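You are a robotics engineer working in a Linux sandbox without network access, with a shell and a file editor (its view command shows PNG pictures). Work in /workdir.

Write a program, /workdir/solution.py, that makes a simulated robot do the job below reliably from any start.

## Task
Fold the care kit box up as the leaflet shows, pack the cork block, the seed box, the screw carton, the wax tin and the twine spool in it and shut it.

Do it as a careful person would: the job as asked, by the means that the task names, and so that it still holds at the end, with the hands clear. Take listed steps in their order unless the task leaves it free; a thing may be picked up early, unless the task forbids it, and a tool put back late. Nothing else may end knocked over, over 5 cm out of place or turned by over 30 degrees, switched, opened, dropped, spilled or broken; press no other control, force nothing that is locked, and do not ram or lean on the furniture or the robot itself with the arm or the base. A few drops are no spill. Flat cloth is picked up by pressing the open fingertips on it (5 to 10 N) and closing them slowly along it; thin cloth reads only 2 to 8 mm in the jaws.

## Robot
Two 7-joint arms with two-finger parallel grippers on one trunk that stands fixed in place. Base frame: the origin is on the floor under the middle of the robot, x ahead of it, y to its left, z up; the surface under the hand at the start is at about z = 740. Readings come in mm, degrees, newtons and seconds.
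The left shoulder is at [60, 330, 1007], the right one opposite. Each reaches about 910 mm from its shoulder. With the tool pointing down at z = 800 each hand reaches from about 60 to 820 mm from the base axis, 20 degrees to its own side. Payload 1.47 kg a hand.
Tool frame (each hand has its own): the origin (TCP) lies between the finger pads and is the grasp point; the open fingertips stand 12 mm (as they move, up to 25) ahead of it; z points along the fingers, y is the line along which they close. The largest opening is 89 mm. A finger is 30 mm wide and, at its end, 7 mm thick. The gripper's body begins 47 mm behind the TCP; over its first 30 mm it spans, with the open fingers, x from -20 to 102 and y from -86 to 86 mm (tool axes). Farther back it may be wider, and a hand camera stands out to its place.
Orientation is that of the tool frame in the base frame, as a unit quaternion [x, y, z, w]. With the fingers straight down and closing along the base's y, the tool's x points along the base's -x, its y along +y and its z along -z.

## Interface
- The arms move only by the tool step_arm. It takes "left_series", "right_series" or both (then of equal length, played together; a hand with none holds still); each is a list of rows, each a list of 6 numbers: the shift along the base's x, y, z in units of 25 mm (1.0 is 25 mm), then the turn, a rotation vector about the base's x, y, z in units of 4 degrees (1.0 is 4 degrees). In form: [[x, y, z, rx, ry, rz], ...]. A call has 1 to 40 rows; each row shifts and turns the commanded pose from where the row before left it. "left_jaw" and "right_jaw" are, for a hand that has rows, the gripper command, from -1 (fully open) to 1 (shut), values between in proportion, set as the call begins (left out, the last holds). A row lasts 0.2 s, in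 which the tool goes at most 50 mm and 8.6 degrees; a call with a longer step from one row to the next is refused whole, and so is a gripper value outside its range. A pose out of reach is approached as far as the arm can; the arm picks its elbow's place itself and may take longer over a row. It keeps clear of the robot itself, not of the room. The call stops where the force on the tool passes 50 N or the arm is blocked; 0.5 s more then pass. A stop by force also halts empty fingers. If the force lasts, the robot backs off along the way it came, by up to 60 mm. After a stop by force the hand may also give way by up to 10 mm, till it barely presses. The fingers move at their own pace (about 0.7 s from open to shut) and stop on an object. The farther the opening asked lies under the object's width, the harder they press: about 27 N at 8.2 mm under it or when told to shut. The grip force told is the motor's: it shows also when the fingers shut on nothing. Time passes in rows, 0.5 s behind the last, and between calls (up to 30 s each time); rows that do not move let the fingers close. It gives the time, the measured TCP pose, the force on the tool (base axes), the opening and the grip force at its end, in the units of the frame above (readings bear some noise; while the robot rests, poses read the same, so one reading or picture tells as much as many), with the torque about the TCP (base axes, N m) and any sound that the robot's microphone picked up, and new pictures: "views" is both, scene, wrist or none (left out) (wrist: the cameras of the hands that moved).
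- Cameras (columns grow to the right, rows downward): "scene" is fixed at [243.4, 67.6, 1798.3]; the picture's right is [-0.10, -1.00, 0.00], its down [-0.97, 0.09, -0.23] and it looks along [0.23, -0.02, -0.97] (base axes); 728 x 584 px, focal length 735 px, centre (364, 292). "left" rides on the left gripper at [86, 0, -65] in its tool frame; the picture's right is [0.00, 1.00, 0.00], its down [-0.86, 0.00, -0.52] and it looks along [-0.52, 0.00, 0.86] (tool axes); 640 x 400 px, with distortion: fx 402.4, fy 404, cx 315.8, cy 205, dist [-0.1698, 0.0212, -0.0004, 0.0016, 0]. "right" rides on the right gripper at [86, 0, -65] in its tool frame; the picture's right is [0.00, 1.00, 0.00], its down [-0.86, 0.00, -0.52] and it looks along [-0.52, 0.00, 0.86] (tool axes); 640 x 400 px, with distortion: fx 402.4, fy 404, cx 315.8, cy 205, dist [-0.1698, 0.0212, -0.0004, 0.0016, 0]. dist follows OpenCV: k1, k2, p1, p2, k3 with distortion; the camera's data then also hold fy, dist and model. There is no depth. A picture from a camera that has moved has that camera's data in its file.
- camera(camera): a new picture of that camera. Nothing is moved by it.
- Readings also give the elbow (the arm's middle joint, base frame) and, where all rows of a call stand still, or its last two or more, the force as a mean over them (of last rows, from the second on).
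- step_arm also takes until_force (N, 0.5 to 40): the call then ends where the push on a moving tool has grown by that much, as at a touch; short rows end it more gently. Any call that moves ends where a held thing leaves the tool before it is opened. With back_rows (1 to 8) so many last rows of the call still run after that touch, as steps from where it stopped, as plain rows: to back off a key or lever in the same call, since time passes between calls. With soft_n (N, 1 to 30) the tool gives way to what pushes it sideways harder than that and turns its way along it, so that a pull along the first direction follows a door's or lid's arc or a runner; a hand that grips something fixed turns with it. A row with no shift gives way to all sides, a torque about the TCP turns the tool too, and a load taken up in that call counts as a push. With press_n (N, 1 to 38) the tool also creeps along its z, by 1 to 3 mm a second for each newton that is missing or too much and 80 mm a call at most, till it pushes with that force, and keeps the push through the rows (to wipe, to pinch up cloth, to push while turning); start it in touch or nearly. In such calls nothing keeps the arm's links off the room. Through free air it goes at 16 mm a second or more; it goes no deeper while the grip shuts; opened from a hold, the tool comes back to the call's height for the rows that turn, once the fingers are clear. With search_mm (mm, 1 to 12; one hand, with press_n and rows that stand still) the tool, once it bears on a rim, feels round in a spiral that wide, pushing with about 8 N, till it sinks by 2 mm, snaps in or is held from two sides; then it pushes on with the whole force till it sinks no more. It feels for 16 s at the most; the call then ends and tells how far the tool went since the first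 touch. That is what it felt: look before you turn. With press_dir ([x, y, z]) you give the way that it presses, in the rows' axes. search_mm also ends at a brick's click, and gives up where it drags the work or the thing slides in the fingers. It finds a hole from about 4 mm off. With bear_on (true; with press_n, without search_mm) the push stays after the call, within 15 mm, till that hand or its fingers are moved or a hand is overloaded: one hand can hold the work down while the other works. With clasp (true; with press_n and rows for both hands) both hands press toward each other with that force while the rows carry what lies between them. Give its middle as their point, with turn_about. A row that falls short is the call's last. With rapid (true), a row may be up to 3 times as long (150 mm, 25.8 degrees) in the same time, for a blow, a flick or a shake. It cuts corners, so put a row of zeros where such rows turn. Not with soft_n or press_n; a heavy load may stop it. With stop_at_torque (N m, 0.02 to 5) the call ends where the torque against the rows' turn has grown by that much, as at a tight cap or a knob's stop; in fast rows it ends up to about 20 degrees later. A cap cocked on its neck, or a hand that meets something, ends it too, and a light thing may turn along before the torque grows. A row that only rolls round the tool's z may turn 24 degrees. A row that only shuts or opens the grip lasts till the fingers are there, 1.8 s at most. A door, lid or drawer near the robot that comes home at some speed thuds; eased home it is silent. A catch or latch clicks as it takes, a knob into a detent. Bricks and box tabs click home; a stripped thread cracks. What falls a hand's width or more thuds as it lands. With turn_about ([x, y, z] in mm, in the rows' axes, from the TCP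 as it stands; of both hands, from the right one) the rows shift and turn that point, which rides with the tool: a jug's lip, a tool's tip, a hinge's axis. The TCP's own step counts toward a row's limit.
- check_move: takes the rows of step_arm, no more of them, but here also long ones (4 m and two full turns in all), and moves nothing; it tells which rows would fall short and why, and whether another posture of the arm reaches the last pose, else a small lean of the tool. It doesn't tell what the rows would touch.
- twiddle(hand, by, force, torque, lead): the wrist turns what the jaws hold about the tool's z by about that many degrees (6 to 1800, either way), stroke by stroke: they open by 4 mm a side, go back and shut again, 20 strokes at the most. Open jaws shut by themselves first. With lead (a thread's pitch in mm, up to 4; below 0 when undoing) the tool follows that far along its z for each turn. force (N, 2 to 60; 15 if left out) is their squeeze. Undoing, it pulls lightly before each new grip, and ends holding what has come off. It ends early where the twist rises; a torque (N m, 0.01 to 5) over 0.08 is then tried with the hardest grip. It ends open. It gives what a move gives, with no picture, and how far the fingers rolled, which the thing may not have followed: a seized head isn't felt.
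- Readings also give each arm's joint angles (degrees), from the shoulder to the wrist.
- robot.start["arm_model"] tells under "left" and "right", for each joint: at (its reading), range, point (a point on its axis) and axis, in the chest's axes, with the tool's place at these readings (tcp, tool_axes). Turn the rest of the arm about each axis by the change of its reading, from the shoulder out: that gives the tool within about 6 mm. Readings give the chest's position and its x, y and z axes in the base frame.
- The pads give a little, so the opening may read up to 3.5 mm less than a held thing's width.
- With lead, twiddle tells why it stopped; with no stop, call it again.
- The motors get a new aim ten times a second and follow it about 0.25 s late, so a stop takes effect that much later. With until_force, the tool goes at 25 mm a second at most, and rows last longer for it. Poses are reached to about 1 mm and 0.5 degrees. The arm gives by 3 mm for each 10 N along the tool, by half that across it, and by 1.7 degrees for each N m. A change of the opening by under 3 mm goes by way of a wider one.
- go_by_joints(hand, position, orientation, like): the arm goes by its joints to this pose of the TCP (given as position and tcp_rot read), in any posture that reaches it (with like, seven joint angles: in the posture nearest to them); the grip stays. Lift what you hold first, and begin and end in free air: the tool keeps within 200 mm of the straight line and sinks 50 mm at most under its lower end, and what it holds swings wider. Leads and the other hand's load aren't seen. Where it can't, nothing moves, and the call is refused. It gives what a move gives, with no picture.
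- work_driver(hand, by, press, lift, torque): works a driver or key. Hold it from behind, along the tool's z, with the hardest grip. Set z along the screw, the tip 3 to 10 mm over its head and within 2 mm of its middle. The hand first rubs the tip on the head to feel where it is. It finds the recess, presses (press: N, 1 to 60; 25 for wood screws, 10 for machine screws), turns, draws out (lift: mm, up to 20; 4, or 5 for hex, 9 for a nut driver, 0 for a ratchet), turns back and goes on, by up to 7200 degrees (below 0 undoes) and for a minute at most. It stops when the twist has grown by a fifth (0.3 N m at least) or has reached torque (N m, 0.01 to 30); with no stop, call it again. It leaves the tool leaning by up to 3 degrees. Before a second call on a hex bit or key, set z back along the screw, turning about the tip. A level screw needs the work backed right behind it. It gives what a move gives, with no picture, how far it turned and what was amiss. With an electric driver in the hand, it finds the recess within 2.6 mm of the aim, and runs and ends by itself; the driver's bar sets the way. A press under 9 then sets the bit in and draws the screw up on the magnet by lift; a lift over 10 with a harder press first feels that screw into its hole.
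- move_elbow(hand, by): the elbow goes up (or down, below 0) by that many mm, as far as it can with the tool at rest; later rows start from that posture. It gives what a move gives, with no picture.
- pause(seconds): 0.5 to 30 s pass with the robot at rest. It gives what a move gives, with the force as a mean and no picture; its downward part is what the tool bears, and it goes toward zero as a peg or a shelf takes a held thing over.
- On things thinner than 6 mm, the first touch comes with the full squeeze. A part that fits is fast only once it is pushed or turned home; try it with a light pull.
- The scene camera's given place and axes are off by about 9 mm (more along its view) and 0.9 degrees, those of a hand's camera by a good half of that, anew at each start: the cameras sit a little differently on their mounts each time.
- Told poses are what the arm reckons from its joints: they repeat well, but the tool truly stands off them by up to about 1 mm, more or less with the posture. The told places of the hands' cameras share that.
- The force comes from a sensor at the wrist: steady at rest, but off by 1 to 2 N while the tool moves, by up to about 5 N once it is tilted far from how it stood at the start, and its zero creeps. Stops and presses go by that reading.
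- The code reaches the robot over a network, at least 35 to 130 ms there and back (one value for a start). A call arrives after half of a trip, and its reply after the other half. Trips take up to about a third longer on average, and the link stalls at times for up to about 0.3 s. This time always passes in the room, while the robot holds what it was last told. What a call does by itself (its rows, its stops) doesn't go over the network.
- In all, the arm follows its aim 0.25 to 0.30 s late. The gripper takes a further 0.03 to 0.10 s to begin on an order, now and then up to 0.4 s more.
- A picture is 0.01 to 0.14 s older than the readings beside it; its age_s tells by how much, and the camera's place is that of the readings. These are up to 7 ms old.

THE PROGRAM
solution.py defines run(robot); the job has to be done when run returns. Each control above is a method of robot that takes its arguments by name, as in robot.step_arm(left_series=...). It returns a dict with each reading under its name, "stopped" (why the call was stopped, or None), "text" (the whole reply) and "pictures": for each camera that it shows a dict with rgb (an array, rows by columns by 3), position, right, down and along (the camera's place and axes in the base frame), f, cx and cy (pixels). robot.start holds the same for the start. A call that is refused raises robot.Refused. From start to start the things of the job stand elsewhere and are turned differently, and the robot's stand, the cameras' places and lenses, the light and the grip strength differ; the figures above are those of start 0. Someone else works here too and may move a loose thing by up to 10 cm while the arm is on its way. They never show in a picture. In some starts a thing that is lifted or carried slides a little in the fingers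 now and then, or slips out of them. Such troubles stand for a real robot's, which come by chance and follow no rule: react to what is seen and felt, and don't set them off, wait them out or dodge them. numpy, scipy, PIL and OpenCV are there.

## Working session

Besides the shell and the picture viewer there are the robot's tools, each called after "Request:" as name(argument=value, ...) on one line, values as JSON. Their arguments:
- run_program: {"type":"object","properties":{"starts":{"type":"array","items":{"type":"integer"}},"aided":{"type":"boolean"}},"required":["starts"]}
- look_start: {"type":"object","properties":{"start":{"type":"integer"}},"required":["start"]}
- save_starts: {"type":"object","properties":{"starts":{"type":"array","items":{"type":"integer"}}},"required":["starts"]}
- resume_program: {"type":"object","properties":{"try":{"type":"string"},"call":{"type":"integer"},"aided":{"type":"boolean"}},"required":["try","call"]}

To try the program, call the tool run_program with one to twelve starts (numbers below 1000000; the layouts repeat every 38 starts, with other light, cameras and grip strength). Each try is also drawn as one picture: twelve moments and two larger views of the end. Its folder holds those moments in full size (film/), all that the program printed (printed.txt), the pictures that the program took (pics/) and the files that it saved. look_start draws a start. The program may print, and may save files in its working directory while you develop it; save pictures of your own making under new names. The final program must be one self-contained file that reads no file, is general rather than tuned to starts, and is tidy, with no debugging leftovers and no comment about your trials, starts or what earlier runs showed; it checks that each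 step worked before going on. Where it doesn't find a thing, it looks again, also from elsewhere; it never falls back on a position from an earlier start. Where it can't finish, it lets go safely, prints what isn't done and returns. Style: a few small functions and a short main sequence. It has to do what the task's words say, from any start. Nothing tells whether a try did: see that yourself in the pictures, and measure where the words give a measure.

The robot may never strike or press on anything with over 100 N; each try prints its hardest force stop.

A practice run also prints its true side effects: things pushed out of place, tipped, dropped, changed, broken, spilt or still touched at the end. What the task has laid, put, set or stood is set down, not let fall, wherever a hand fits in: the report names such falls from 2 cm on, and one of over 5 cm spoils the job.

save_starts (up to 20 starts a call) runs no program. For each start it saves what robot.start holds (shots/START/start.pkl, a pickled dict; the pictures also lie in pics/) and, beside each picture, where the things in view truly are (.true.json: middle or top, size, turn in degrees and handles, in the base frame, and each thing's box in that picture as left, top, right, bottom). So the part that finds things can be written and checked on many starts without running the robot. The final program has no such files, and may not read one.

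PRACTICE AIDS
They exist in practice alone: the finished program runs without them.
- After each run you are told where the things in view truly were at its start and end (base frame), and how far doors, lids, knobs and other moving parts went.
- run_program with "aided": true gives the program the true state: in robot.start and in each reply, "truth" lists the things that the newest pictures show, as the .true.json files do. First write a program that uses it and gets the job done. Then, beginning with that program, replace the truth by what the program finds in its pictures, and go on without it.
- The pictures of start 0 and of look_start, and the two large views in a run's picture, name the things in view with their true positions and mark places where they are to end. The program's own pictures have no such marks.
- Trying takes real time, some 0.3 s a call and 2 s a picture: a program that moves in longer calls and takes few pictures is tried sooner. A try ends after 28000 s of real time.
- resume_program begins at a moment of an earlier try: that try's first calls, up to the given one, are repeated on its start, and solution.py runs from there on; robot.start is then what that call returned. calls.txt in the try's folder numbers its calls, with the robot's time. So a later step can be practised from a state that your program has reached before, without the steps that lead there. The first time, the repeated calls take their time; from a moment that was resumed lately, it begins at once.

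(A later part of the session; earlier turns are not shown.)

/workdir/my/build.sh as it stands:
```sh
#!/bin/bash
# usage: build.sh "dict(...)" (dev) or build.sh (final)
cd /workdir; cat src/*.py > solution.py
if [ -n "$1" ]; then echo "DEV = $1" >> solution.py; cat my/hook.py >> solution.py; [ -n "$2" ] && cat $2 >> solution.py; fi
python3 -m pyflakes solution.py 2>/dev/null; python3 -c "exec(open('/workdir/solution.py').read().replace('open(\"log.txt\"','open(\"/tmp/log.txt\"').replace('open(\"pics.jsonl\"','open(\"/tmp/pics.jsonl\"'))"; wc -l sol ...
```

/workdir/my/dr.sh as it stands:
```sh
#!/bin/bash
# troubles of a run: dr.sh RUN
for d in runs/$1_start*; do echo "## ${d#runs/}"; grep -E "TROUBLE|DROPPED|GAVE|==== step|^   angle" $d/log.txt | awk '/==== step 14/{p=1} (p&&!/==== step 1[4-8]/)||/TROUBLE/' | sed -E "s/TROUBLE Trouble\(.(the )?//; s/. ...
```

Request:
run_program(starts=[305,307,311,312,319,320,325,330,336,374], aided=true)

```text
start 305: the program ran to its end; ended at 695 s after 403 calls; force stops 0; side effects: none; picture: runs/084_start305/film.png
truly, at the start (base frame, mm): care kit box middle [579.0, -211.0, 741.0], turned -83.0 degrees; cork block middle [547.0, 215.0, 763.0], turned 16.0 degrees; care kit box inside top [581.0, -210.0, 743.0], turned -83.0 degrees; seed box middle [480.0, 292.0, 762.0], turned 17.0 degrees; screw carton middle [574.0, 312.0, 765.0], turned 8.0 degrees; wax tin middle [521.0, 117.0, 763.0], turned 13.0 degrees; twine spool middle [614.0, 138.0, 767.0], turned 13.0 degrees; goods board middle [548.0, 213.0, 746.0], turned 13.0 degrees; care kit box left front ear middle [467.0, -100.0, 741.0], turned to -0.0 degrees (shut 90.0, open 0.0); care kit box wall top middle [459.0, -225.0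, 741.0], turned to -0.0 degrees (shut 90.0, open 0.0); care kit box inner wall middle [435.0, -228.0, 741.0], turned to 0.0 degrees (shut 90.0, open 0.0); care kit box front wall middle [484.0, -222.0, 741.0], turned to -0.0 degrees (shut 90.0, open 0.0); care kit box left side middle [564.0, -88.0, 741.0], turned to 0.0 degrees (shut 90.0, open 0.0); care kit box right front ear middle [496.0, -344.0, 741.0], turned to -0.0 degrees (shut 90.0, open 0.0); care kit box left back ear middle [659.0, -77.0, 741.0], turned to 0.0 degrees (shut 90.0, open 0.0); care kit box back wall middle [674.0, -199.0, 741.0], turned to -0.0 degrees (shut 90.0, open 0.0)
truly, at the end (base frame, mm): care kit box middle [468.0, -140.0, 741.0], turned -90.0 degrees; cork block middle [442.0, -197.0, 754.0], turned 0.0 degrees; care kit box inside top [470.0, -140.0, 743.0], turned -90.0 degrees; seed box middle [446.0, -139.0, 753.0], turned 0.0 degrees; screw carton middle [444.0, -81.0, 756.0], turned 0.0 degrees; wax tin middle [505.0, -152.0, 754.0], turned -17.0 degrees; twine spool middle [507.0, -84.0, 758.0], turned -27.0 degrees; care kit box right lid wing middle [472.0, -238.0, 767.0], turned to 87.9 degrees (shut 90.0, open 0.0); care kit box right side middle [468.0, -242.0, 763.0], turned to 89.2 degrees (shut 90.0, open 0.0); care kit box right back ear middle [538.0, -218.0, 763.0], turned to 91.1 degrees (shut 90.0, open 0.0); care kit box lid middle [475.0, -140.0, 784.0], turned to 93.0 degrees (shut 90.0, open 0.0); care kit box wall top middle [397.0, -140.0, 785.0], turned to 85.3 degrees (shut 90.0, open 0.0); care kit box lid flap middle [405.0, -140.0, 766.0], turned to 86.6 degrees (shut 90.0, open 0.0); care kit box inner wall middle [401.0, -140.0, 764.0],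 turned to 93.7 degrees (shut 90.0, open 0.0); care kit box back wall middle [543.0, -141.0, 763.0], turned to 87.6 degrees (shut 90.0, open 0.0); care kit box front wall middle [394.0, -140.0, 763.0], turned to 89.3 degrees (shut 90.0, open 0.0)
truly, parts that move: care kit box left front ear turns from 90 (shut) to 0 (open) degrees: -0 at the start, -21.4 to 149.6 on the way, 89.5 at the end; care kit box wall top turns from 90 (shut) to 0 (open) degrees: -0 at the start, -0 to 128.6 on the way, 85.3 at the end; care kit box inner wall turns from 90 (shut) to 0 (open) degrees: 0 at the start, 0 to 109.4 on the way, 93.7 at the end; care kit box front wall turns from 90 (shut) to 0 (open) degrees: -0 at the start, -0 to 90.6 on the way, 89.3 at the end; care kit box left side turns from 90 (shut) to 0 (open) degrees: 0 at the start, -0.1 to 143.7 on the way, 88.8 at the end; care kit box right front ear turns from 90 (shut) to 0 (open) degrees: -0 at the start, -22.7 to 146.1 on the way, 89.5 at the end; care kit box left back ear turns from 90 (shut) to 0 (open) degrees: 0 at the start, -21.4 to 167.7 on the way, 93.1 at the end; care kit box back wall turns from 90 (shut) to 0 (open) degrees: -0 at the start, -0.2 to 90.7 on the way, 87.6 at the end
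The box is folded, packed and shut.

start 307: the program ran to its end; ended at 722 s after 400 calls; force stops 0; side effects: none; picture: runs/084_start307/film.png
truly, at the start (base frame, mm): care kit box middle [530.0, -230.0, 741.0], turned -90.0 degrees; cork block middle [557.0, 103.0, 763.0], turned 179.0 degrees; care kit box inside top [531.0, -230.0, 743.0], turned -90.0 degrees; seed box middle [599.0, 10.0, 762.0], turned -180.0 degrees; screw carton middle [504.0, 19.0, 765.0], turned 171.0 degrees; wax tin middle [611.0, 190.0, 763.0], turned 176.0 degrees; twine spool middle [516.0, 196.0, 767.0], turned 176.0 degrees; care kit box wall top middle [409.0, -231.0, 741.0], turned to -0.0 degrees (shut 90.0, open 0.0); care kit box inner wall middle [385.0, -232.0, 741.0], turned to -0.0 degrees (shut 90.0, open 0.0); care kit box front wall middle [434.0, -231.0, 741.0], turned to -0.0 degrees (shut 90.0, open 0.0); care kit box right front ear middle [433.0, -354.0, 741.0], turned to -0.0 degrees (shut 90.0, open 0.0); care kit box left front ear middle [431.0, -108.0, 741.0], turned to -0.0 degrees (shut 90.0, open 0.0); goods board middle [558.0, 105.0, 746.0], turned 176.0 degrees; care kit box right side middle [531.0, -354.0, 741.0], turned to 0.0 degrees (shut 90.0, open 0.0); care kit box left side middle [529.0, -107.0, 741.0], turned to 0.0 degrees (shut 90.0, open 0.0); care kit box back wall middle [626.0, -230.0, 741.0], turned to -0.0 degrees (shut 90.0, open 0.0)
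truly, at the end (base frame, mm): care kit box middle [468.0, -202.0, 741.0], turned -89.0 degrees; cork block middle [447.0, -259.0, 754.0], turned -179.0 degrees; care kit box inside top [470.0, -202.0, 743.0], turned -89.0 degrees; seed box middle [448.0, -203.0, 753.0], turned -178.0 degrees; screw carton middle [444.0, -145.0, 756.0], turned -178.0 degrees; wax tin middle [508.0, -213.0, 754.0], turned 137.0 degrees; twine spool middle [510.0, -147.0, 758.0], turned 138.0 degrees; care kit box right lid wing middle [474.0, -299.0, 767.0], turned to 87.4 degrees (shut 90.0, open 0.0); care kit box right side middle [470.0, -304.0, 763.0], turned to 89.2 degrees (shut 90.0, open 0.0); care kit box right back ear middle [539.0, -278.0, 763.0], turned to 92.5 degrees (shut 90.0, open 0.0); care kit box lid middle [475.0, -202.0, 784.0], turned to 93.1 degrees (shut 90.0, open 0.0); care kit box wall top middle [397.0, -203.0, 785.0], turned to 85.9 degrees (shut 90.0, open 0.0); care kit box lid flap middle [405.0, -203.0, 765.0], turned to 86.5 degrees (shut 90.0, open 0.0); care kit box inner wall middle [401.0, -203.0, 764.0], turned to 93.2 degrees (shut 90.0, open 0.0); care kit box front wall middle [394.0, -203.0, 763.0], turned to 89.3 degrees (shut 90.0, open 0.0); care kit box back wall middle [543.0, -200.0, 763.0], turned to 87.6 degrees (shut 90.0, open 0.0)
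truly, parts that move: care kit box wall top turns from 90 (shut) to 0 (open) degrees: -0 at the start, -0 to 127.3 on the way, 85.9 at the end; care kit box inner wall turns from 90 (shut) to 0 (open) degrees: -0 at the start, -0 to 107.1 on the way, 93.2 at the end; care kit box front wall turns from 90 (shut) to 0 (open) degrees: -0 at the start, -0 to 90.5 on the way, 89.3 at the end; care kit box right front ear turns from 90 (shut) to 0 (open) degrees: -0 at the start, -19.1 to 150.5 on the way, 89.5 at the end; care kit box left front ear turns from 90 (shut) to 0 (open) degrees: -0 at the start, -24 to 148.4 on the way, 89.5 at the end; care kit box right side turns from 90 (shut) to 0 (open) degrees: 0 at the start, 0 to 142.9 on the way, 89.2 at the end; care kit box left side turns from 90 (shut) to 0 (open) degrees: 0 at the start, -0.1 to 144.7 on the way, 88.8 at the end; care kit box back wall turns from 90 (shut) to 0 (open) degrees: -0 at the start, -0.2 to 90.7 on the way, 87.6 at the end
The box is folded, packed and shut.

start 311: the program ran to its end; ended at 745 s after 421 calls; force stops 0; side effects: none; picture: runs/084_start311/film.png
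truly, at the start (base frame, mm): care kit box middle [592.0, -252.0, 741.0], turned -107.0 degrees; cork block middle [515.0, 141.0, 763.0], turned 167.0 degrees; care kit box inside top [594.0, -253.0, 743.0], turned -107.0 degrees; seed box middle [537.0, 42.0, 762.0], turned 168.0 degrees; screw carton middle [445.0, 69.0, 765.0], turned 159.0 degrees; wax tin middle [585.0, 215.0, 763.0], turned 164.0 degrees; twine spool middle [493.0, 241.0, 767.0], turned 164.0 degrees; care kit box inner wall middle [454.0, -210.0, 741.0], turned to 0.0 degrees (shut 90.0, open 0.0); care kit box wall top middle [477.0, -217.0, 741.0], turned to -0.0 degrees (shut 90.0, open 0.0); care kit box front wall middle [501.0, -224.0, 741.0], turned to -0.0 degrees (shut 90.0, open 0.0); care kit box left front ear middle [535.0, -106.0, 741.0], turned to -0.0 degrees (shut 90.0, open 0.0); goods board middle [515.0, 143.0, 746.0], turned 164.0 degrees; care kit box left side middle [628.0, -134.0, 741.0], turned to 0.0 degrees (shut 90.0, open 0.0); care kit box right front ear middle [463.0, -341.0, 741.0], turned to -0.0 degrees (shut 90.0, open 0.0); care kit box right side middle [556.0, -370.0, 741.0], turned to 0.0 degrees (shut 90.0, open 0.0); care kit box back wall middle [684.0, -280.0, 741.0], turned to -0.0 degrees (shut 90.0, open 0.0)
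truly, at the end (base frame, mm): care kit box middle [467.0, -220.0, 741.0], turned -90.0 degrees; cork block middle [444.0, -277.0, 754.0], turned 180.0 degrees; care kit box inside top [469.0, -220.0, 743.0], turned -90.0 degrees; seed box middle [447.0, -219.0, 753.0], turned -180.0 degrees; screw carton middle [443.0, -162.0, 756.0], turned 180.0 degrees; wax tin middle [505.0, -232.0, 754.0], turned 132.0 degrees; twine spool middle [508.0, -166.0, 758.0], turned 124.0 degrees; care kit box right lid wing middle [470.0, -317.0, 767.0], turned to 88.6 degrees (shut 90.0, open 0.0); care kit box right side middle [467.0, -322.0, 763.0], turned to 89.2 degrees (shut 90.0, open 0.0); care kit box right back ear middle [537.0, -297.0, 763.0], turned to 91.5 degrees (shut 90.0, open 0.0); care kit box lid middle [473.0, -220.0, 783.0], turned to 92.4 degrees (shut 90.0, open 0.0); care kit box wall top middle [396.0, -219.0, 785.0], turned to 85.9 degrees (shut 90.0, open 0.0); care kit box lid flap middle [404.0, -219.0, 765.0], turned to 87.5 degrees (shut 90.0, open 0.0); care kit box inner wall middle [400.0, -219.0, 764.0], turned to 93.2 degrees (shut 90.0, open 0.0); care kit box back wall middle [542.0, -220.0, 763.0], turned to 88.7 degrees (shut 90.0, open 0.0); care kit box front wall middle [393.0, -219.0, 763.0], turned to 89.3 degrees (shut 90.0, open 0.0)
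truly, parts that move: care kit box inner wall turns from 90 (shut) to 0 (open) degrees: 0 at the start, 0 to 108.5 on the way, 93.2 at the end; care kit box wall top turns from 90 (shut) to 0 (open) degrees: -0 at the start, -0 to 127.6 on the way, 85.9 at the end; care kit box front wall turns from 90 (shut) to 0 (open) degrees: -0 at the start, -0 to 90.5 on the way, 89.3 at the end; care kit box left front ear turns from 90 (shut) to 0 (open) degrees: -0 at the start, -20.5 to 146.8 on the way, 89.5 at the end; care kit box left side turns from 90 (shut) to 0 (open) degrees: 0 at the start, -0.2 to 143.4 on the way, 88.9 at the end; care kit box right front ear turns from 90 (shut) to 0 (open) degrees: -0 at the start, -23.4 to 148.6 on the way, 89.5 at the end; care kit box right side turns from 90 (shut) to 0 (open) degrees: 0 at the start, 0 to 144.5 on the way, 89.2 at the end; care kit box back wall turns from 90 (shut) to 0 (open) degrees: -0 at the start, -0.3 to 90.8 on the way, 88.7 at the end
The box is folded, packed and shut.

start 312: the program ran to its end; ended at 714 s after 407 calls; force stops 0; side effects: none; picture: runs/084_start312/film.png
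truly, at the start (base frame, mm): care kit box middle [580.0, -281.0, 741.0], turned -91.0 degrees; cork block middle [577.0, 128.0, 763.0], turned 19.0 degrees; care kit box inside top [582.0, -281.0, 743.0], turned -91.0 degrees; seed box middle [506.0, 202.0, 762.0], turned 20.0 degrees; screw carton middle [599.0, 226.0, 765.0], turned 11.0 degrees; wax tin middle [555.0, 28.0, 763.0], turned 16.0 degrees; twine spool middle [647.0, 54.0, 767.0], turned 16.0 degrees; care kit box inner wall middle [435.0, -278.0, 741.0], turned to -0.0 degrees (shut 90.0, open 0.0); care kit box wall top middle [460.0, -278.0, 741.0], turned to -0.0 degrees (shut 90.0, open 0.0); care kit box left front ear middle [486.0, -156.0, 741.0], turned to -0.0 degrees (shut 90.0, open 0.0); care kit box front wall middle [485.0, -279.0, 741.0], turned to -0.0 degrees (shut 90.0, open 0.0); goods board middle [577.0, 126.0, 746.0], turned 16.0 degrees; care kit box left side middle [584.0, -158.0, 741.0], turned to 0.0 degrees (shut 90.0, open 0.0); care kit box right front ear middle [479.0, -402.0, 741.0], turned to -0.0 degrees (shut 90.0, open 0.0); care kit box right side middle [577.0, -405.0, 741.0], turned to 0.0 degrees (shut 90.0, open 0.0); care kit box left back ear middle [679.0, -161.0, 741.0], turned to 0.0 degrees (shut 90.0, open 0.0)
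truly, at the end (base frame, mm): care kit box middle [493.0, -214.0, 741.0], turned -89.0 degrees; cork block middle [470.0, -272.0, 754.0], turned 1.0 degrees; care kit box inside top [495.0, -214.0, 743.0], turned -89.0 degrees; seed box middle [471.0, -214.0, 753.0], turned 1.0 degrees; screw carton middle [470.0, -157.0, 756.0], turned 0.0 degrees; wax tin middle [531.0, -226.0, 754.0], turned -7.0 degrees; twine spool middle [534.0, -160.0, 758.0], turned -14.0 degrees; care kit box right lid wing middle [498.0, -312.0, 767.0], turned to 87.4 degrees (shut 90.0, open 0.0); care kit box right side middle [494.0, -316.0, 763.0], turned to 89.3 degrees (shut 90.0, open 0.0); care kit box right back ear middle [564.0, -291.0, 763.0], turned to 90.1 degrees (shut 90.0, open 0.0); care kit box lid middle [500.0, -214.0, 783.0], turned to 93.8 degrees (shut 90.0, open 0.0); care kit box wall top middle [422.0, -215.0, 785.0], turned to 84.5 degrees (shut 90.0, open 0.0); care kit box lid flap middle [430.0, -215.0, 765.0], turned to 85.8 degrees (shut 90.0, open 0.0); care kit box inner wall middle [426.0, -215.0, 764.0], turned to 94.5 degrees (shut 90.0, open 0.0); care kit box back wall middle [568.0, -213.0, 763.0], turned to 87.3 degrees (shut 90.0, open 0.0); care kit box front wall middle [419.0, -215.0, 763.0], turned to 89.3 degrees (shut 90.0, open 0.0)
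truly, parts that move: care kit box inner wall turns from 90 (shut) to 0 (open) degrees: -0 at the start, -0 to 109.1 on the way, 94.5 at the end; care kit box wall top turns from 90 (shut) to 0 (open) degrees: -0 at the start, -0 to 126.2 on the way, 84.5 at the end; care kit box left front ear turns from 90 (shut) to 0 (open) degrees: -0 at the start, -22.9 to 146.4 on the way, 89.5 at the end; care kit box front wall turns from 90 (shut) to 0 (open) degrees: -0 at the start, -0 to 90.5 on the way, 89.3 at the end; care kit box left side turns from 90 (shut) to 0 (open) degrees: 0 at the start, -0.3 to 144.3 on the way, 88.8 at the end; care kit box right front ear turns from 90 (shut) to 0 (open) degrees: -0 at the start, -18 to 147.8 on the way, 89.5 at the end; care kit box right side turns from 90 (shut) to 0 (open) degrees: 0 at the start, 0 to 142.5 on the way, 89.3 at the end; care kit box left back ear turns from 90 (shut) to 0 (open) degrees: 0 at the start, -22.9 to 165.6 on the way, 89.8 at the end
The box is folded, packed and shut.

start 319: the program ran to its end; ended at 738 s after 406 calls; force stops 0; side effects: none; picture: runs/084_start319/film.png
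truly, at the start (base frame, mm): care kit box middle [590.0, -150.0, 741.0], turned -113.0 degrees; cork block middle [583.0, 214.0, 763.0], turned 14.0 degrees; care kit box inside top [592.0, -150.0, 743.0], turned -113.0 degrees; seed box middle [518.0, 293.0, 762.0], turned 15.0 degrees; screw carton middle [613.0, 310.0, 765.0], turned 6.0 degrees; wax tin middle [553.0, 117.0, 763.0], turned 11.0 degrees; twine spool middle [647.0, 135.0, 767.0], turned 11.0 degrees; care kit box inner wall middle [456.0, -93.0, 741.0], turned to -0.0 degrees (shut 90.0, open 0.0); care kit box wall top middle [479.0, -103.0, 741.0], turned to -0.0 degrees (shut 90.0, open 0.0); care kit box front wall middle [502.0, -112.0, 741.0], turned to -0.0 degrees (shut 90.0, open 0.0); care kit box right front ear middle [452.0, -225.0, 741.0], turned to -0.0 degrees (shut 90.0, open 0.0); care kit box left front ear middle [547.0, 2.0, 741.0], turned to -0.0 degrees (shut 90.0, open 0.0); care kit box right side middle [542.0, -263.0, 741.0], turned to 0.0 degrees (shut 90.0, open 0.0); care kit box left side middle [638.0, -36.0, 741.0], turned to 0.0 degrees (shut 90.0, open 0.0); goods board middle [583.0, 212.0, 746.0], turned 11.0 degrees; care kit box back wall middle [678.0, -187.0, 741.0], turned to -0.0 degrees (shut 90.0, open 0.0)
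truly, at the end (base frame, mm): care kit box middle [489.0, -141.0, 741.0], turned -90.0 degrees; cork block middle [464.0, -198.0, 754.0], turned -1.0 degrees; care kit box inside top [490.0, -141.0, 743.0], turned -90.0 degrees; seed box middle [467.0, -141.0, 753.0], turned -1.0 degrees; screw carton middle [465.0, -83.0, 756.0], turned -1.0 degrees; wax tin middle [527.0, -155.0, 754.0], turned -19.0 degrees; twine spool middle [529.0, -88.0, 758.0], turned -31.0 degrees; care kit box right lid wing middle [492.0, -238.0, 767.0], turned to 89.6 degrees (shut 90.0, open 0.0); care kit box right side middle [488.0, -243.0, 763.0], turned to 89.3 degrees (shut 90.0, open 0.0); care kit box right back ear middle [559.0, -219.0, 763.0], turned to 89.3 degrees (shut 90.0, open 0.0); care kit box lid middle [496.0, -141.0, 784.0], turned to 93.5 degrees (shut 90.0, open 0.0); care kit box wall top middle [418.0, -141.0, 785.0], turned to 85.3 degrees (shut 90.0, open 0.0); care kit box lid flap middle [426.0, -141.0, 766.0], turned to 86.0 degrees (shut 90.0, open 0.0); care kit box inner wall middle [421.0, -141.0, 764.0], turned to 93.7 degrees (shut 90.0, open 0.0); care kit box back wall middle [564.0, -142.0, 763.0], turned to 87.1 degrees (shut 90.0, open 0.0); care kit box front wall middle [414.0, -141.0, 763.0], turned to 89.3 degrees (shut 90.0, open 0.0)
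truly, parts that move: care kit box inner wall turns from 90 (shut) to 0 (open) degrees: -0 at the start, -0 to 108.1 on the way, 93.7 at the end; care kit box wall top turns from 90 (shut) to 0 (open) degrees: -0 at the start, -0 to 128.8 on the way, 85.3 at the end; care kit box front wall turns from 90 (shut) to 0 (open) degrees: -0 at the start, -0 to 90.6 on the way, 89.3 at the end; care kit box right front ear turns from 90 (shut) to 0 (open) degrees: -0 at the start, -22.3 to 148.6 on the way, 89.5 at the end; care kit box left front ear turns from 90 (shut) to 0 (open) degrees: -0 at the start, -24.1 to 149.7 on the way, 89.5 at the end; care kit box right side turns from 90 (shut) to 0 (open) degrees: 0 at the start, 0 to 144.1 on the way, 89.3 at the end; care kit box left side turns from 90 (shut) to 0 (open) degrees: 0 at the start, -0.1 to 144.7 on the way, 88.9 at the end; care kit box back wall turns from 90 (shut) to 0 (open) degrees: -0 at the start, -0.2 to 90.7 on the way, 87.1 at the end
The box is folded, packed and shut.

start 320: the program ran to its end; ended at 843 s after 498 calls; force stops 0; side effects: none; picture: runs/084_start320/film.png
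truly, at the start (base frame, mm): care kit box middle [529.0, -213.0, 742.0], turned -180.0 degrees; cork block middle [573.0, 140.0, 763.0], turned 165.0 degrees; care kit box inside top [529.0, -215.0, 743.0], turned -180.0 degrees; seed box middle [591.0, 40.0, 762.0], turned 166.0 degrees; screw carton middle [501.0, 71.0, 765.0], turned 157.0 degrees; wax tin middle [646.0, 211.0, 763.0], turned 162.0 degrees; twine spool middle [555.0, 240.0, 767.0], turned 162.0 degrees; care kit box back wall middle [530.0, -309.0, 742.0], turned to 0.3 degrees (shut 90.0, open 0.0); care kit box left back ear middle [653.0, -308.0, 741.0], turned to 0.0 degrees (shut 90.0, open 0.0); care kit box lid middle [530.0, -399.0, 743.0], turned to 0.4 degrees (shut 90.0, open 0.0); care kit box left side middle [653.0, -212.0, 742.0], turned to 0.0 degrees (shut 90.0, open 0.0); care kit box left lid wing middle [644.0, -402.0, 743.0], turned to -0.0 degrees (shut 90.0, open 0.0); care kit box right back ear middle [407.0, -309.0, 741.0], turned to 0.0 degrees (shut 90.0, open 0.0); care kit box right side middle [406.0, -214.0, 742.0], turned to 0.0 degrees (shut 90.0, open 0.0); care kit box front wall middle [529.0, -117.0, 742.0], turned to -0.0 degrees (shut 90.0, open 0.0); care kit box right lid wing middle [417.0, -403.0, 743.0], turned to -0.0 degrees (shut 90.0, open 0.0)
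truly, at the end (base frame, mm): care kit box middle [467.0, -189.0, 741.0], turned -91.0 degrees; cork block middle [444.0, -245.0, 754.0], turned 179.0 degrees; care kit box inside top [469.0, -189.0, 743.0], turned -91.0 degrees; seed box middle [448.0, -187.0, 753.0], turned 178.0 degrees; screw carton middle [445.0, -131.0, 756.0], turned -1.0 degrees; wax tin middle [507.0, -202.0, 754.0], turned 120.0 degrees; twine spool middle [508.0, -135.0, 758.0], turned 122.0 degrees; care kit box right lid wing middle [470.0, -287.0, 768.0], turned to 87.8 degrees (shut 90.0, open 0.0); care kit box right side middle [466.0, -291.0, 763.0], turned to 89.2 degrees (shut 90.0, open 0.0); care kit box right back ear middle [537.0, -268.0, 763.0], turned to 89.4 degrees (shut 90.0, open 0.0); care kit box lid middle [474.0, -189.0, 784.0], turned to 93.2 degrees (shut 90.0, open 0.0); care kit box wall top middle [396.0, -188.0, 785.0], turned to 85.6 degrees (shut 90.0, open 0.0); care kit box lid flap middle [404.0, -188.0, 766.0], turned to 86.3 degrees (shut 90.0, open 0.0); care kit box inner wall middle [400.0, -188.0, 764.0], turned to 93.4 degrees (shut 90.0, open 0.0); care kit box back wall middle [542.0, -190.0, 763.0], turned to 87.2 degrees (shut 90.0, open 0.0); care kit box front wall middle [393.0, -188.0, 763.0], turned to 89.3 degrees (shut 90.0, open 0.0)
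truly, parts that move: care kit box back wall turns from 90 (shut) to 0 (open) degrees: 0.3 at the start, -0.2 to 90.7 on the way, 87.2 at the end; care kit box left back ear turns from 90 (shut) to 0 (open) degrees: 0 at the start, -23.2 to 167.8 on the way, 90.2 at the end; care kit box lid turns from 90 (shut) to 0 (open) degrees: 0.4 at the start, -0.2 to 93.2 on the way, 93.2 at the end; care kit box left side turns from 90 (shut) to 0 (open) degrees: 0 at the start, -0.2 to 144.4 on the way, 88.9 at the end; care kit box left lid wing turns from 90 (shut) to 0 (open) degrees: -0 at the start, -0 to 153.2 on the way, 88.8 at the end; care kit box right back ear turns from 90 (shut) to 0 (open) degrees: 0 at the start, -23.2 to 163.4 on the way, 89.4 at the end; care kit box right side turns from 90 (shut) to 0 (open) degrees: 0 at the start, 0 to 144.4 on the way, 89.2 at the end; care kit box front wall turns from 90 (shut) to 0 (open) degrees: -0 at the start, -0 to 90.6 on the way, 89.3 at the end
The box is folded, packed and shut.

start 325: the program ran to its end; ended at 711 s after 403 calls; force stops 0; side effects: none; picture: runs/084_start325/film.png
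truly, at the start (base frame, mm): care kit box middle [555.0, -201.0, 741.0], turned -106.0 degrees; cork block middle [545.0, 154.0, 763.0], turned 27.0 degrees; care kit box inside top [557.0, -202.0, 743.0], turned -106.0 degrees; seed box middle [464.0, 217.0, 762.0], turned 28.0 degrees; screw carton middle [553.0, 254.0, 765.0], turned 19.0 degrees; wax tin middle [538.0, 52.0, 763.0], turned 24.0 degrees; twine spool middle [625.0, 91.0, 767.0], turned 24.0 degrees; care kit box wall top middle [439.0, -168.0, 741.0], turned to -0.0 degrees (shut 90.0, open 0.0); care kit box inner wall middle [416.0, -161.0, 741.0], turned to 0.0 degrees (shut 90.0, open 0.0); care kit box front wall middle [463.0, -174.0, 741.0], turned to -0.0 degrees (shut 90.0, open 0.0); care kit box left front ear middle [496.0, -56.0, 741.0], turned to -0.0 degrees (shut 90.0, open 0.0); care kit box right front ear middle [427.0, -292.0, 741.0], turned to -0.0 degrees (shut 90.0, open 0.0); care kit box left side middle [590.0, -83.0, 741.0], turned to 0.0 degrees (shut 90.0, open 0.0); care kit box right side middle [521.0, -319.0, 741.0], turned to 0.0 degrees (shut 90.0, open 0.0); goods board middle [546.0, 152.0, 746.0], turned 24.0 degrees; care kit box back wall middle [647.0, -228.0, 741.0], turned to -0.0 degrees (shut 90.0, open 0.0)
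truly, at the end (base frame, mm): care kit box middle [469.0, -157.0, 741.0], turned -89.0 degrees; cork block middle [448.0, -215.0, 754.0], turned 1.0 degrees; care kit box inside top [471.0, -157.0, 743.0], turned -89.0 degrees; seed box middle [449.0, -154.0, 753.0], turned 1.0 degrees; screw carton middle [445.0, -98.0, 756.0], turned 2.0 degrees; wax tin middle [508.0, -170.0, 754.0], turned 7.0 degrees; twine spool middle [509.0, -100.0, 758.0], turned -5.0 degrees; care kit box right lid wing middle [474.0, -254.0, 768.0], turned to 87.3 degrees (shut 90.0, open 0.0); care kit box right side middle [470.0, -259.0, 763.0], turned to 89.2 degrees (shut 90.0, open 0.0); care kit box right back ear middle [540.0, -233.0, 763.0], turned to 92.1 degrees (shut 90.0, open 0.0); care kit box lid middle [476.0, -157.0, 785.0], turned to 92.4 degrees (shut 90.0, open 0.0); care kit box wall top middle [398.0, -158.0, 785.0], turned to 85.8 degrees (shut 90.0, open 0.0); care kit box lid flap middle [406.0, -158.0, 767.0], turned to 87.1 degrees (shut 90.0, open 0.0); care kit box inner wall middle [402.0, -158.0, 764.0], turned to 93.3 degrees (shut 90.0, open 0.0); care kit box back wall middle [544.0, -156.0, 763.0], turned to 87.4 degrees (shut 90.0, open 0.0); care kit box front wall middle [395.0, -158.0, 763.0], turned to 89.3 degrees (shut 90.0, open 0.0)
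truly, parts that move: care kit box wall top turns from 90 (shut) to 0 (open) degrees: -0 at the start, -0 to 128.3 on the way, 85.8 at the end; care kit box inner wall turns from 90 (shut) to 0 (open) degrees: 0 at the start, 0 to 108 on the way, 93.3 at the end; care kit box front wall turns from 90 (shut) to 0 (open) degrees: -0 at the start, -0 to 90.5 on the way, 89.3 at the end; care kit box left front ear turns from 90 (shut) to 0 (open) degrees: -0 at the start, -23.1 to 147.6 on the way, 89.5 at the end; care kit box right front ear turns from 90 (shut) to 0 (open) degrees: -0 at the start, -18.9 to 152.3 on the way, 89.5 at the end; care kit box left side turns from 90 (shut) to 0 (open) degrees: 0 at the start, -0.2 to 144.4 on the way, 88.9 at the end; care kit box right side turns from 90 (shut) to 0 (open) degrees: 0 at the start, 0 to 142.8 on the way, 89.2 at the end; care kit box back wall turns from 90 (shut) to 0 (open) degrees: -0 at the start, -0.2 to 90.8 on the way, 87.4 at the end
The box is folded, packed and shut.

start 330: the program ran to its end; ended at 748 s after 421 calls; force stops 0; side effects: none; picture: runs/084_start330/film.png
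truly, at the start (base frame, mm): care kit box middle [569.0, -243.0, 741.0], turned -96.0 degrees; cork block middle [560.0, 116.0, 763.0], turned 178.0 degrees; care kit box inside top [571.0, -243.0, 743.0], turned -96.0 degrees; seed box middle [600.0, 22.0, 762.0], turned 179.0 degrees; screw carton middle [504.0, 32.0, 765.0], turned 170.0 degrees; wax tin middle [616.0, 201.0, 763.0], turned 175.0 degrees; twine spool middle [520.0, 210.0, 767.0], turned 175.0 degrees; goods board middle [560.0, 118.0, 746.0], turned 175.0 degrees; care kit box left front ear middle [484.0, -111.0, 741.0], turned to -0.0 degrees (shut 90.0, open 0.0); care kit box inner wall middle [425.0, -229.0, 741.0], turned to 0.0 degrees (shut 90.0, open 0.0); care kit box wall top middle [449.0, -231.0, 741.0], turned to -0.0 degrees (shut 90.0, open 0.0); care kit box front wall middle [474.0, -234.0, 741.0], turned to -0.0 degrees (shut 90.0, open 0.0); care kit box left side middle [581.0, -120.0, 741.0], turned to 0.0 degrees (shut 90.0, open 0.0); care kit box right front ear middle [460.0, -356.0, 741.0], turned to -0.0 degrees (shut 90.0, open 0.0); care kit box right side middle [557.0, -366.0, 741.0], turned to 0.0 degrees (shut 90.0, open 0.0); care kit box left back ear middle [676.0, -130.0, 741.0], turned to 0.0 degrees (shut 90.0, open 0.0)
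truly, at the end (base frame, mm): care kit box middle [470.0, -189.0, 741.0], turned -90.0 degrees; cork block middle [448.0, -246.0, 754.0], turned 180.0 degrees; care kit box inside top [471.0, -189.0, 743.0], turned -90.0 degrees; seed box middle [448.0, -189.0, 753.0], turned 180.0 degrees; screw carton middle [446.0, -131.0, 756.0], turned -180.0 degrees; wax tin middle [510.0, -202.0, 754.0], turned 135.0 degrees; twine spool middle [511.0, -135.0, 758.0], turned 135.0 degrees; care kit box right lid wing middle [473.0, -286.0, 767.0], turned to 87.4 degrees (shut 90.0, open 0.0); care kit box right side middle [470.0, -291.0, 763.0], turned to 89.2 degrees (shut 90.0, open 0.0); care kit box right back ear middle [539.0, -266.0, 763.0], turned to 92.1 degrees (shut 90.0, open 0.0); care kit box lid middle [476.0, -189.0, 783.0], turned to 92.3 degrees (shut 90.0, open 0.0); care kit box wall top middle [399.0, -189.0, 785.0], turned to 85.6 degrees (shut 90.0, open 0.0); care kit box lid flap middle [406.0, -189.0, 765.0], turned to 87.6 degrees (shut 90.0, open 0.0); care kit box inner wall middle [402.0, -189.0, 764.0], turned to 93.4 degrees (shut 90.0, open 0.0); care kit box back wall middle [544.0, -189.0, 763.0], turned to 88.7 degrees (shut 90.0, open 0.0); care kit box front wall middle [395.0, -189.0, 763.0], turned to 89.3 degrees (shut 90.0, open 0.0)
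truly, parts that move: care kit box left front ear turns from 90 (shut) to 0 (open) degrees: -0 at the start, -21.3 to 147 on the way, 89.5 at the end; care kit box inner wall turns from 90 (shut) to 0 (open) degrees: 0 at the start, 0 to 108 on the way, 93.4 at the end; care kit box wall top turns from 90 (shut) to 0 (open) degrees: -0 at the start, -0 to 127.7 on the way, 85.6 at the end; care kit box front wall turns from 90 (shut) to 0 (open) degrees: -0 at the start, -0 to 90.5 on the way, 89.3 at the end; care kit box left side turns from 90 (shut) to 0 (open) degrees: 0 at the start, -0.2 to 143.7 on the way, 88.8 at the end; care kit box right front ear turns from 90 (shut) to 0 (open) degrees: -0 at the start, -15.9 to 150.7 on the way, 89.5 at the end; care kit box right side turns from 90 (shut) to 0 (open) degrees: 0 at the start, 0 to 141.7 on the way, 89.2 at the end; care kit box left back ear turns from 90 (shut) to 0 (open) degrees: 0 at the start, -21.2 to 164.2 on the way, 91 at the end
The box is folded, packed and shut.

start 336: the program ran to its end; ended at 818 s after 433 calls; force stops 0; side effects: none; picture: runs/084_start336/film.png
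truly, at the start (base frame, mm): care kit box middle [621.0, -249.0, 741.0], turned -87.0 degrees; cork block middle [556.0, 16.0, 763.0], turned -88.0 degrees; care kit box inside top [623.0, -249.0, 743.0], turned -87.0 degrees; seed box middle [647.0, 63.0, 762.0], turned -87.0 degrees; screw carton middle [644.0, -33.0, 765.0], turned -96.0 degrees; wax tin middle [467.0, 66.0, 763.0], turned -91.0 degrees; twine spool middle [466.0, -30.0, 767.0], turned -91.0 degrees; goods board middle [554.0, 16.0, 746.0], turned -91.0 degrees; care kit box inner wall middle [476.0, -257.0, 741.0], turned to 0.0 degrees (shut 90.0, open 0.0); care kit box wall top middle [501.0, -255.0, 741.0], turned to -0.0 degrees (shut 90.0, open 0.0); care kit box front wall middle [526.0, -254.0, 741.0], turned to -0.0 degrees (shut 90.0, open 0.0); care kit box left front ear middle [517.0, -131.0, 741.0], turned to -0.0 degrees (shut 90.0, open 0.0); care kit box right front ear middle [530.0, -377.0, 741.0], turned to -0.0 degrees (shut 90.0, open 0.0); care kit box left side middle [615.0, -126.0, 741.0], turned to 0.0 degrees (shut 90.0, open 0.0); care kit box right side middle [628.0, -372.0, 741.0], turned to 0.0 degrees (shut 90.0, open 0.0); care kit leaflet middle [830.0, 110.0, 873.0], turned -90.0 degrees
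truly, at the end (base frame, mm): care kit box middle [469.0, -245.0, 741.0], turned -90.0 degrees; cork block middle [446.0, -301.0, 754.0], turned -1.0 degrees; care kit box inside top [470.0, -245.0, 743.0], turned -90.0 degrees; seed box middle [446.0, -243.0, 753.0], turned 179.0 degrees; screw carton middle [447.0, -186.0, 756.0], turned -1.0 degrees; wax tin middle [505.0, -256.0, 754.0], turned -115.0 degrees; twine spool middle [509.0, -190.0, 758.0], turned -101.0 degrees; care kit box right lid wing middle [473.0, -343.0, 766.0], turned to 87.9 degrees (shut 90.0, open 0.0); care kit box right side middle [468.0, -347.0, 763.0], turned to 89.4 degrees (shut 90.0, open 0.0); care kit box right back ear middle [539.0, -322.0, 763.0], turned to 90.5 degrees (shut 90.0, open 0.0); care kit box lid middle [475.0, -245.0, 783.0], turned to 94.0 degrees (shut 90.0, open 0.0); care kit box wall top middle [398.0, -245.0, 785.0], turned to 85.6 degrees (shut 90.0, open 0.0); care kit box lid flap middle [406.0, -245.0, 764.0], turned to 85.6 degrees (shut 90.0, open 0.0); care kit box inner wall middle [401.0, -245.0, 764.0], turned to 93.4 degrees (shut 90.0, open 0.0); care kit box back wall middle [544.0, -245.0, 763.0], turned to 87.5 degrees (shut 90.0, open 0.0); care kit box front wall middle [394.0, -245.0, 763.0], turned to 89.3 degrees (shut 90.0, open 0.0)
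truly, parts that move: care kit box inner wall turns from 90 (shut) to 0 (open) degrees: 0 at the start, 0 to 108.6 on the way, 93.4 at the end; care kit box wall top turns from 90 (shut) to 0 (open) degrees: -0 at the start, -0 to 128.1 on the way, 85.6 at the end; care kit box front wall turns from 90 (shut) to 0 (open) degrees: -0 at the start, -0 to 90.6 on the way, 89.3 at the end; care kit box left front ear turns from 90 (shut) to 0 (open) degrees: -0 at the start, -21.3 to 148.9 on the way, 89.5 at the end; care kit box right front ear turns from 90 (shut) to 0 (open) degrees: -0 at the start, -24.9 to 147.8 on the way, 89.5 at the end; care kit box left side turns from 90 (shut) to 0 (open) degrees: 0 at the start, -0.1 to 143.7 on the way, 88.9 at the end; care kit box right side turns from 90 (shut) to 0 (open) degrees: 0 at the start, 0 to 145 on the way, 89.4 at the end; care kit box left back ear turns from 90 (shut) to 0 (open) degrees: 0 at the start, -21.3 to 167.7 on the way, 91.5 at the end
The box is folded, packed and shut.

start 374: the program ran to its end; ended at 768 s after 421 calls; force stops 0; side effects: none; picture: runs/084_start374/film.png
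truly, at the start (base frame, mm): care kit box middle [621.0, -249.0, 741.0], turned -87.0 degrees; cork block middle [556.0, 16.0, 763.0], turned -88.0 degrees; care kit box inside top [623.0, -249.0, 743.0], turned -87.0 degrees; seed box middle [647.0, 63.0, 762.0], turned -87.0 degrees; screw carton middle [644.0, -33.0, 765.0], turned -96.0 degrees; wax tin middle [467.0, 66.0, 763.0], turned -91.0 degrees; twine spool middle [466.0, -30.0, 767.0], turned -91.0 degrees; goods board middle [554.0, 16.0, 746.0], turned -91.0 degrees; care kit box inner wall middle [476.0, -257.0, 741.0], turned to 0.0 degrees (shut 90.0, open 0.0); care kit box left front ear middle [517.0, -131.0, 741.0], turned to -0.0 degrees (shut 90.0, open 0.0); care kit box wall top middle [501.0, -255.0, 741.0], turned to -0.0 degrees (shut 90.0, open 0.0); care kit box front wall middle [526.0, -254.0, 741.0], turned to -0.0 degrees (shut 90.0, open 0.0); care kit box left side middle [615.0, -126.0, 741.0], turned to 0.0 degrees (shut 90.0, open 0.0); care kit box right front ear middle [530.0, -377.0, 741.0], turned to -0.0 degrees (shut 90.0, open 0.0); care kit leaflet middle [830.0, 110.0, 873.0], turned -90.0 degrees; care kit box left back ear middle [710.0, -121.0, 741.0], turned to 0.0 degrees (shut 90.0, open 0.0)
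truly, at the end (base frame, mm): care kit box middle [471.0, -251.0, 741.0], turned -90.0 degrees; cork block middle [451.0, -307.0, 754.0], turned -180.0 degrees; care kit box inside top [472.0, -251.0, 743.0], turned -90.0 degrees; seed box middle [451.0, -250.0, 753.0], turned -179.0 degrees; screw carton middle [448.0, -193.0, 756.0], turned 1.0 degrees; wax tin middle [510.0, -263.0, 754.0], turned -115.0 degrees; twine spool middle [512.0, -196.0, 758.0], turned -100.0 degrees; care kit box right lid wing middle [475.0, -349.0, 766.0], turned to 88.1 degrees (shut 90.0, open 0.0); care kit box right side middle [471.0, -353.0, 763.0], turned to 89.3 degrees (shut 90.0, open 0.0); care kit box right back ear middle [542.0, -328.0, 763.0], turned to 90.4 degrees (shut 90.0, open 0.0); care kit box lid middle [477.0, -251.0, 783.0], turned to 93.0 degrees (shut 90.0, open 0.0); care kit box wall top middle [400.0, -252.0, 785.0], turned to 85.0 degrees (shut 90.0, open 0.0); care kit box lid flap middle [407.0, -252.0, 763.0], turned to 86.8 degrees (shut 90.0, open 0.0); care kit box inner wall middle [403.0, -252.0, 764.0], turned to 94.0 degrees (shut 90.0, open 0.0); care kit box back wall middle [545.0, -251.0, 763.0], turned to 88.5 degrees (shut 90.0, open 0.0); care kit box front wall middle [396.0, -252.0, 763.0], turned to 89.3 degrees (shut 90.0, open 0.0)
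truly, parts that move: care kit box inner wall turns from 90 (shut) to 0 (open) degrees: 0 at the start, 0 to 109.1 on the way, 94 at the end; care kit box left front ear turns from 90 (shut) to 0 (open) degrees: -0 at the start, -18.9 to 149.7 on the way, 89.5 at the end; care kit box wall top turns from 90 (shut) to 0 (open) degrees: -0 at the start, -0 to 129.3 on the way, 85 at the end; care kit box front wall turns from 90 (shut) to 0 (open) degrees: -0 at the start, -0 to 90.6 on the way, 89.3 at the end; care kit box left side turns from 90 (shut) to 0 (open) degrees: 0 at the start, -0.1 to 142.8 on the way, 88.8 at the end; care kit box right front ear turns from 90 (shut) to 0 (open) degrees: -0 at the start, -20.6 to 150 on the way, 89.5 at the end; care kit box left back ear turns from 90 (shut) to 0 (open) degrees: 0 at the start, -18.9 to 164.3 on the way, 93.4 at the end; care kit box right side turns from 90 (shut) to 0 (open) degrees: 0 at the start, 0 to 143.4 on the way, 89.3 at the end
The box is folded, packed and shut.
```

```bash
cd /workdir; my/dr.sh 084; grep -E "out of reach|blocked|passed its limit|REFUSED" runs/084_start*/log.txt | cut -c1-200
```

```text
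## 084_start305
SHUT@383; angle 92;
## 084_start307
SHUT@380; angle 91;
## 084_start311
is not in the hand (require_held);SHUT@401; angle 92;
## 084_start312
SHUT@387; angle 91;
## 084_start319
SHUT@386; angle 91;
## 084_start320
is not in the hand (require_held);SHUT@478; angle 90;
## 084_start325
SHUT@383; angle 92;
## 084_start330
is not in the hand (require_held);SHUT@401; angle 92;
## 084_start336
is not in the hand (require_held);SHUT@413; angle 92;
## 084_start374
SHUT@401; angle 92;
```

```bash
cd /workdir && my/build.sh && python3 my/lint.py && awk 'length>120' solution.py | wc -l && grep -cE "DEV|_log|pickle|open\(" solution.py; cp solution.py my/final_085.py; md5sum solution.py
```

```text
1536 solution.py
unused const _
166 functions
0
0
c923811a08768287d5fe8caf53516ed6  solution.py
```

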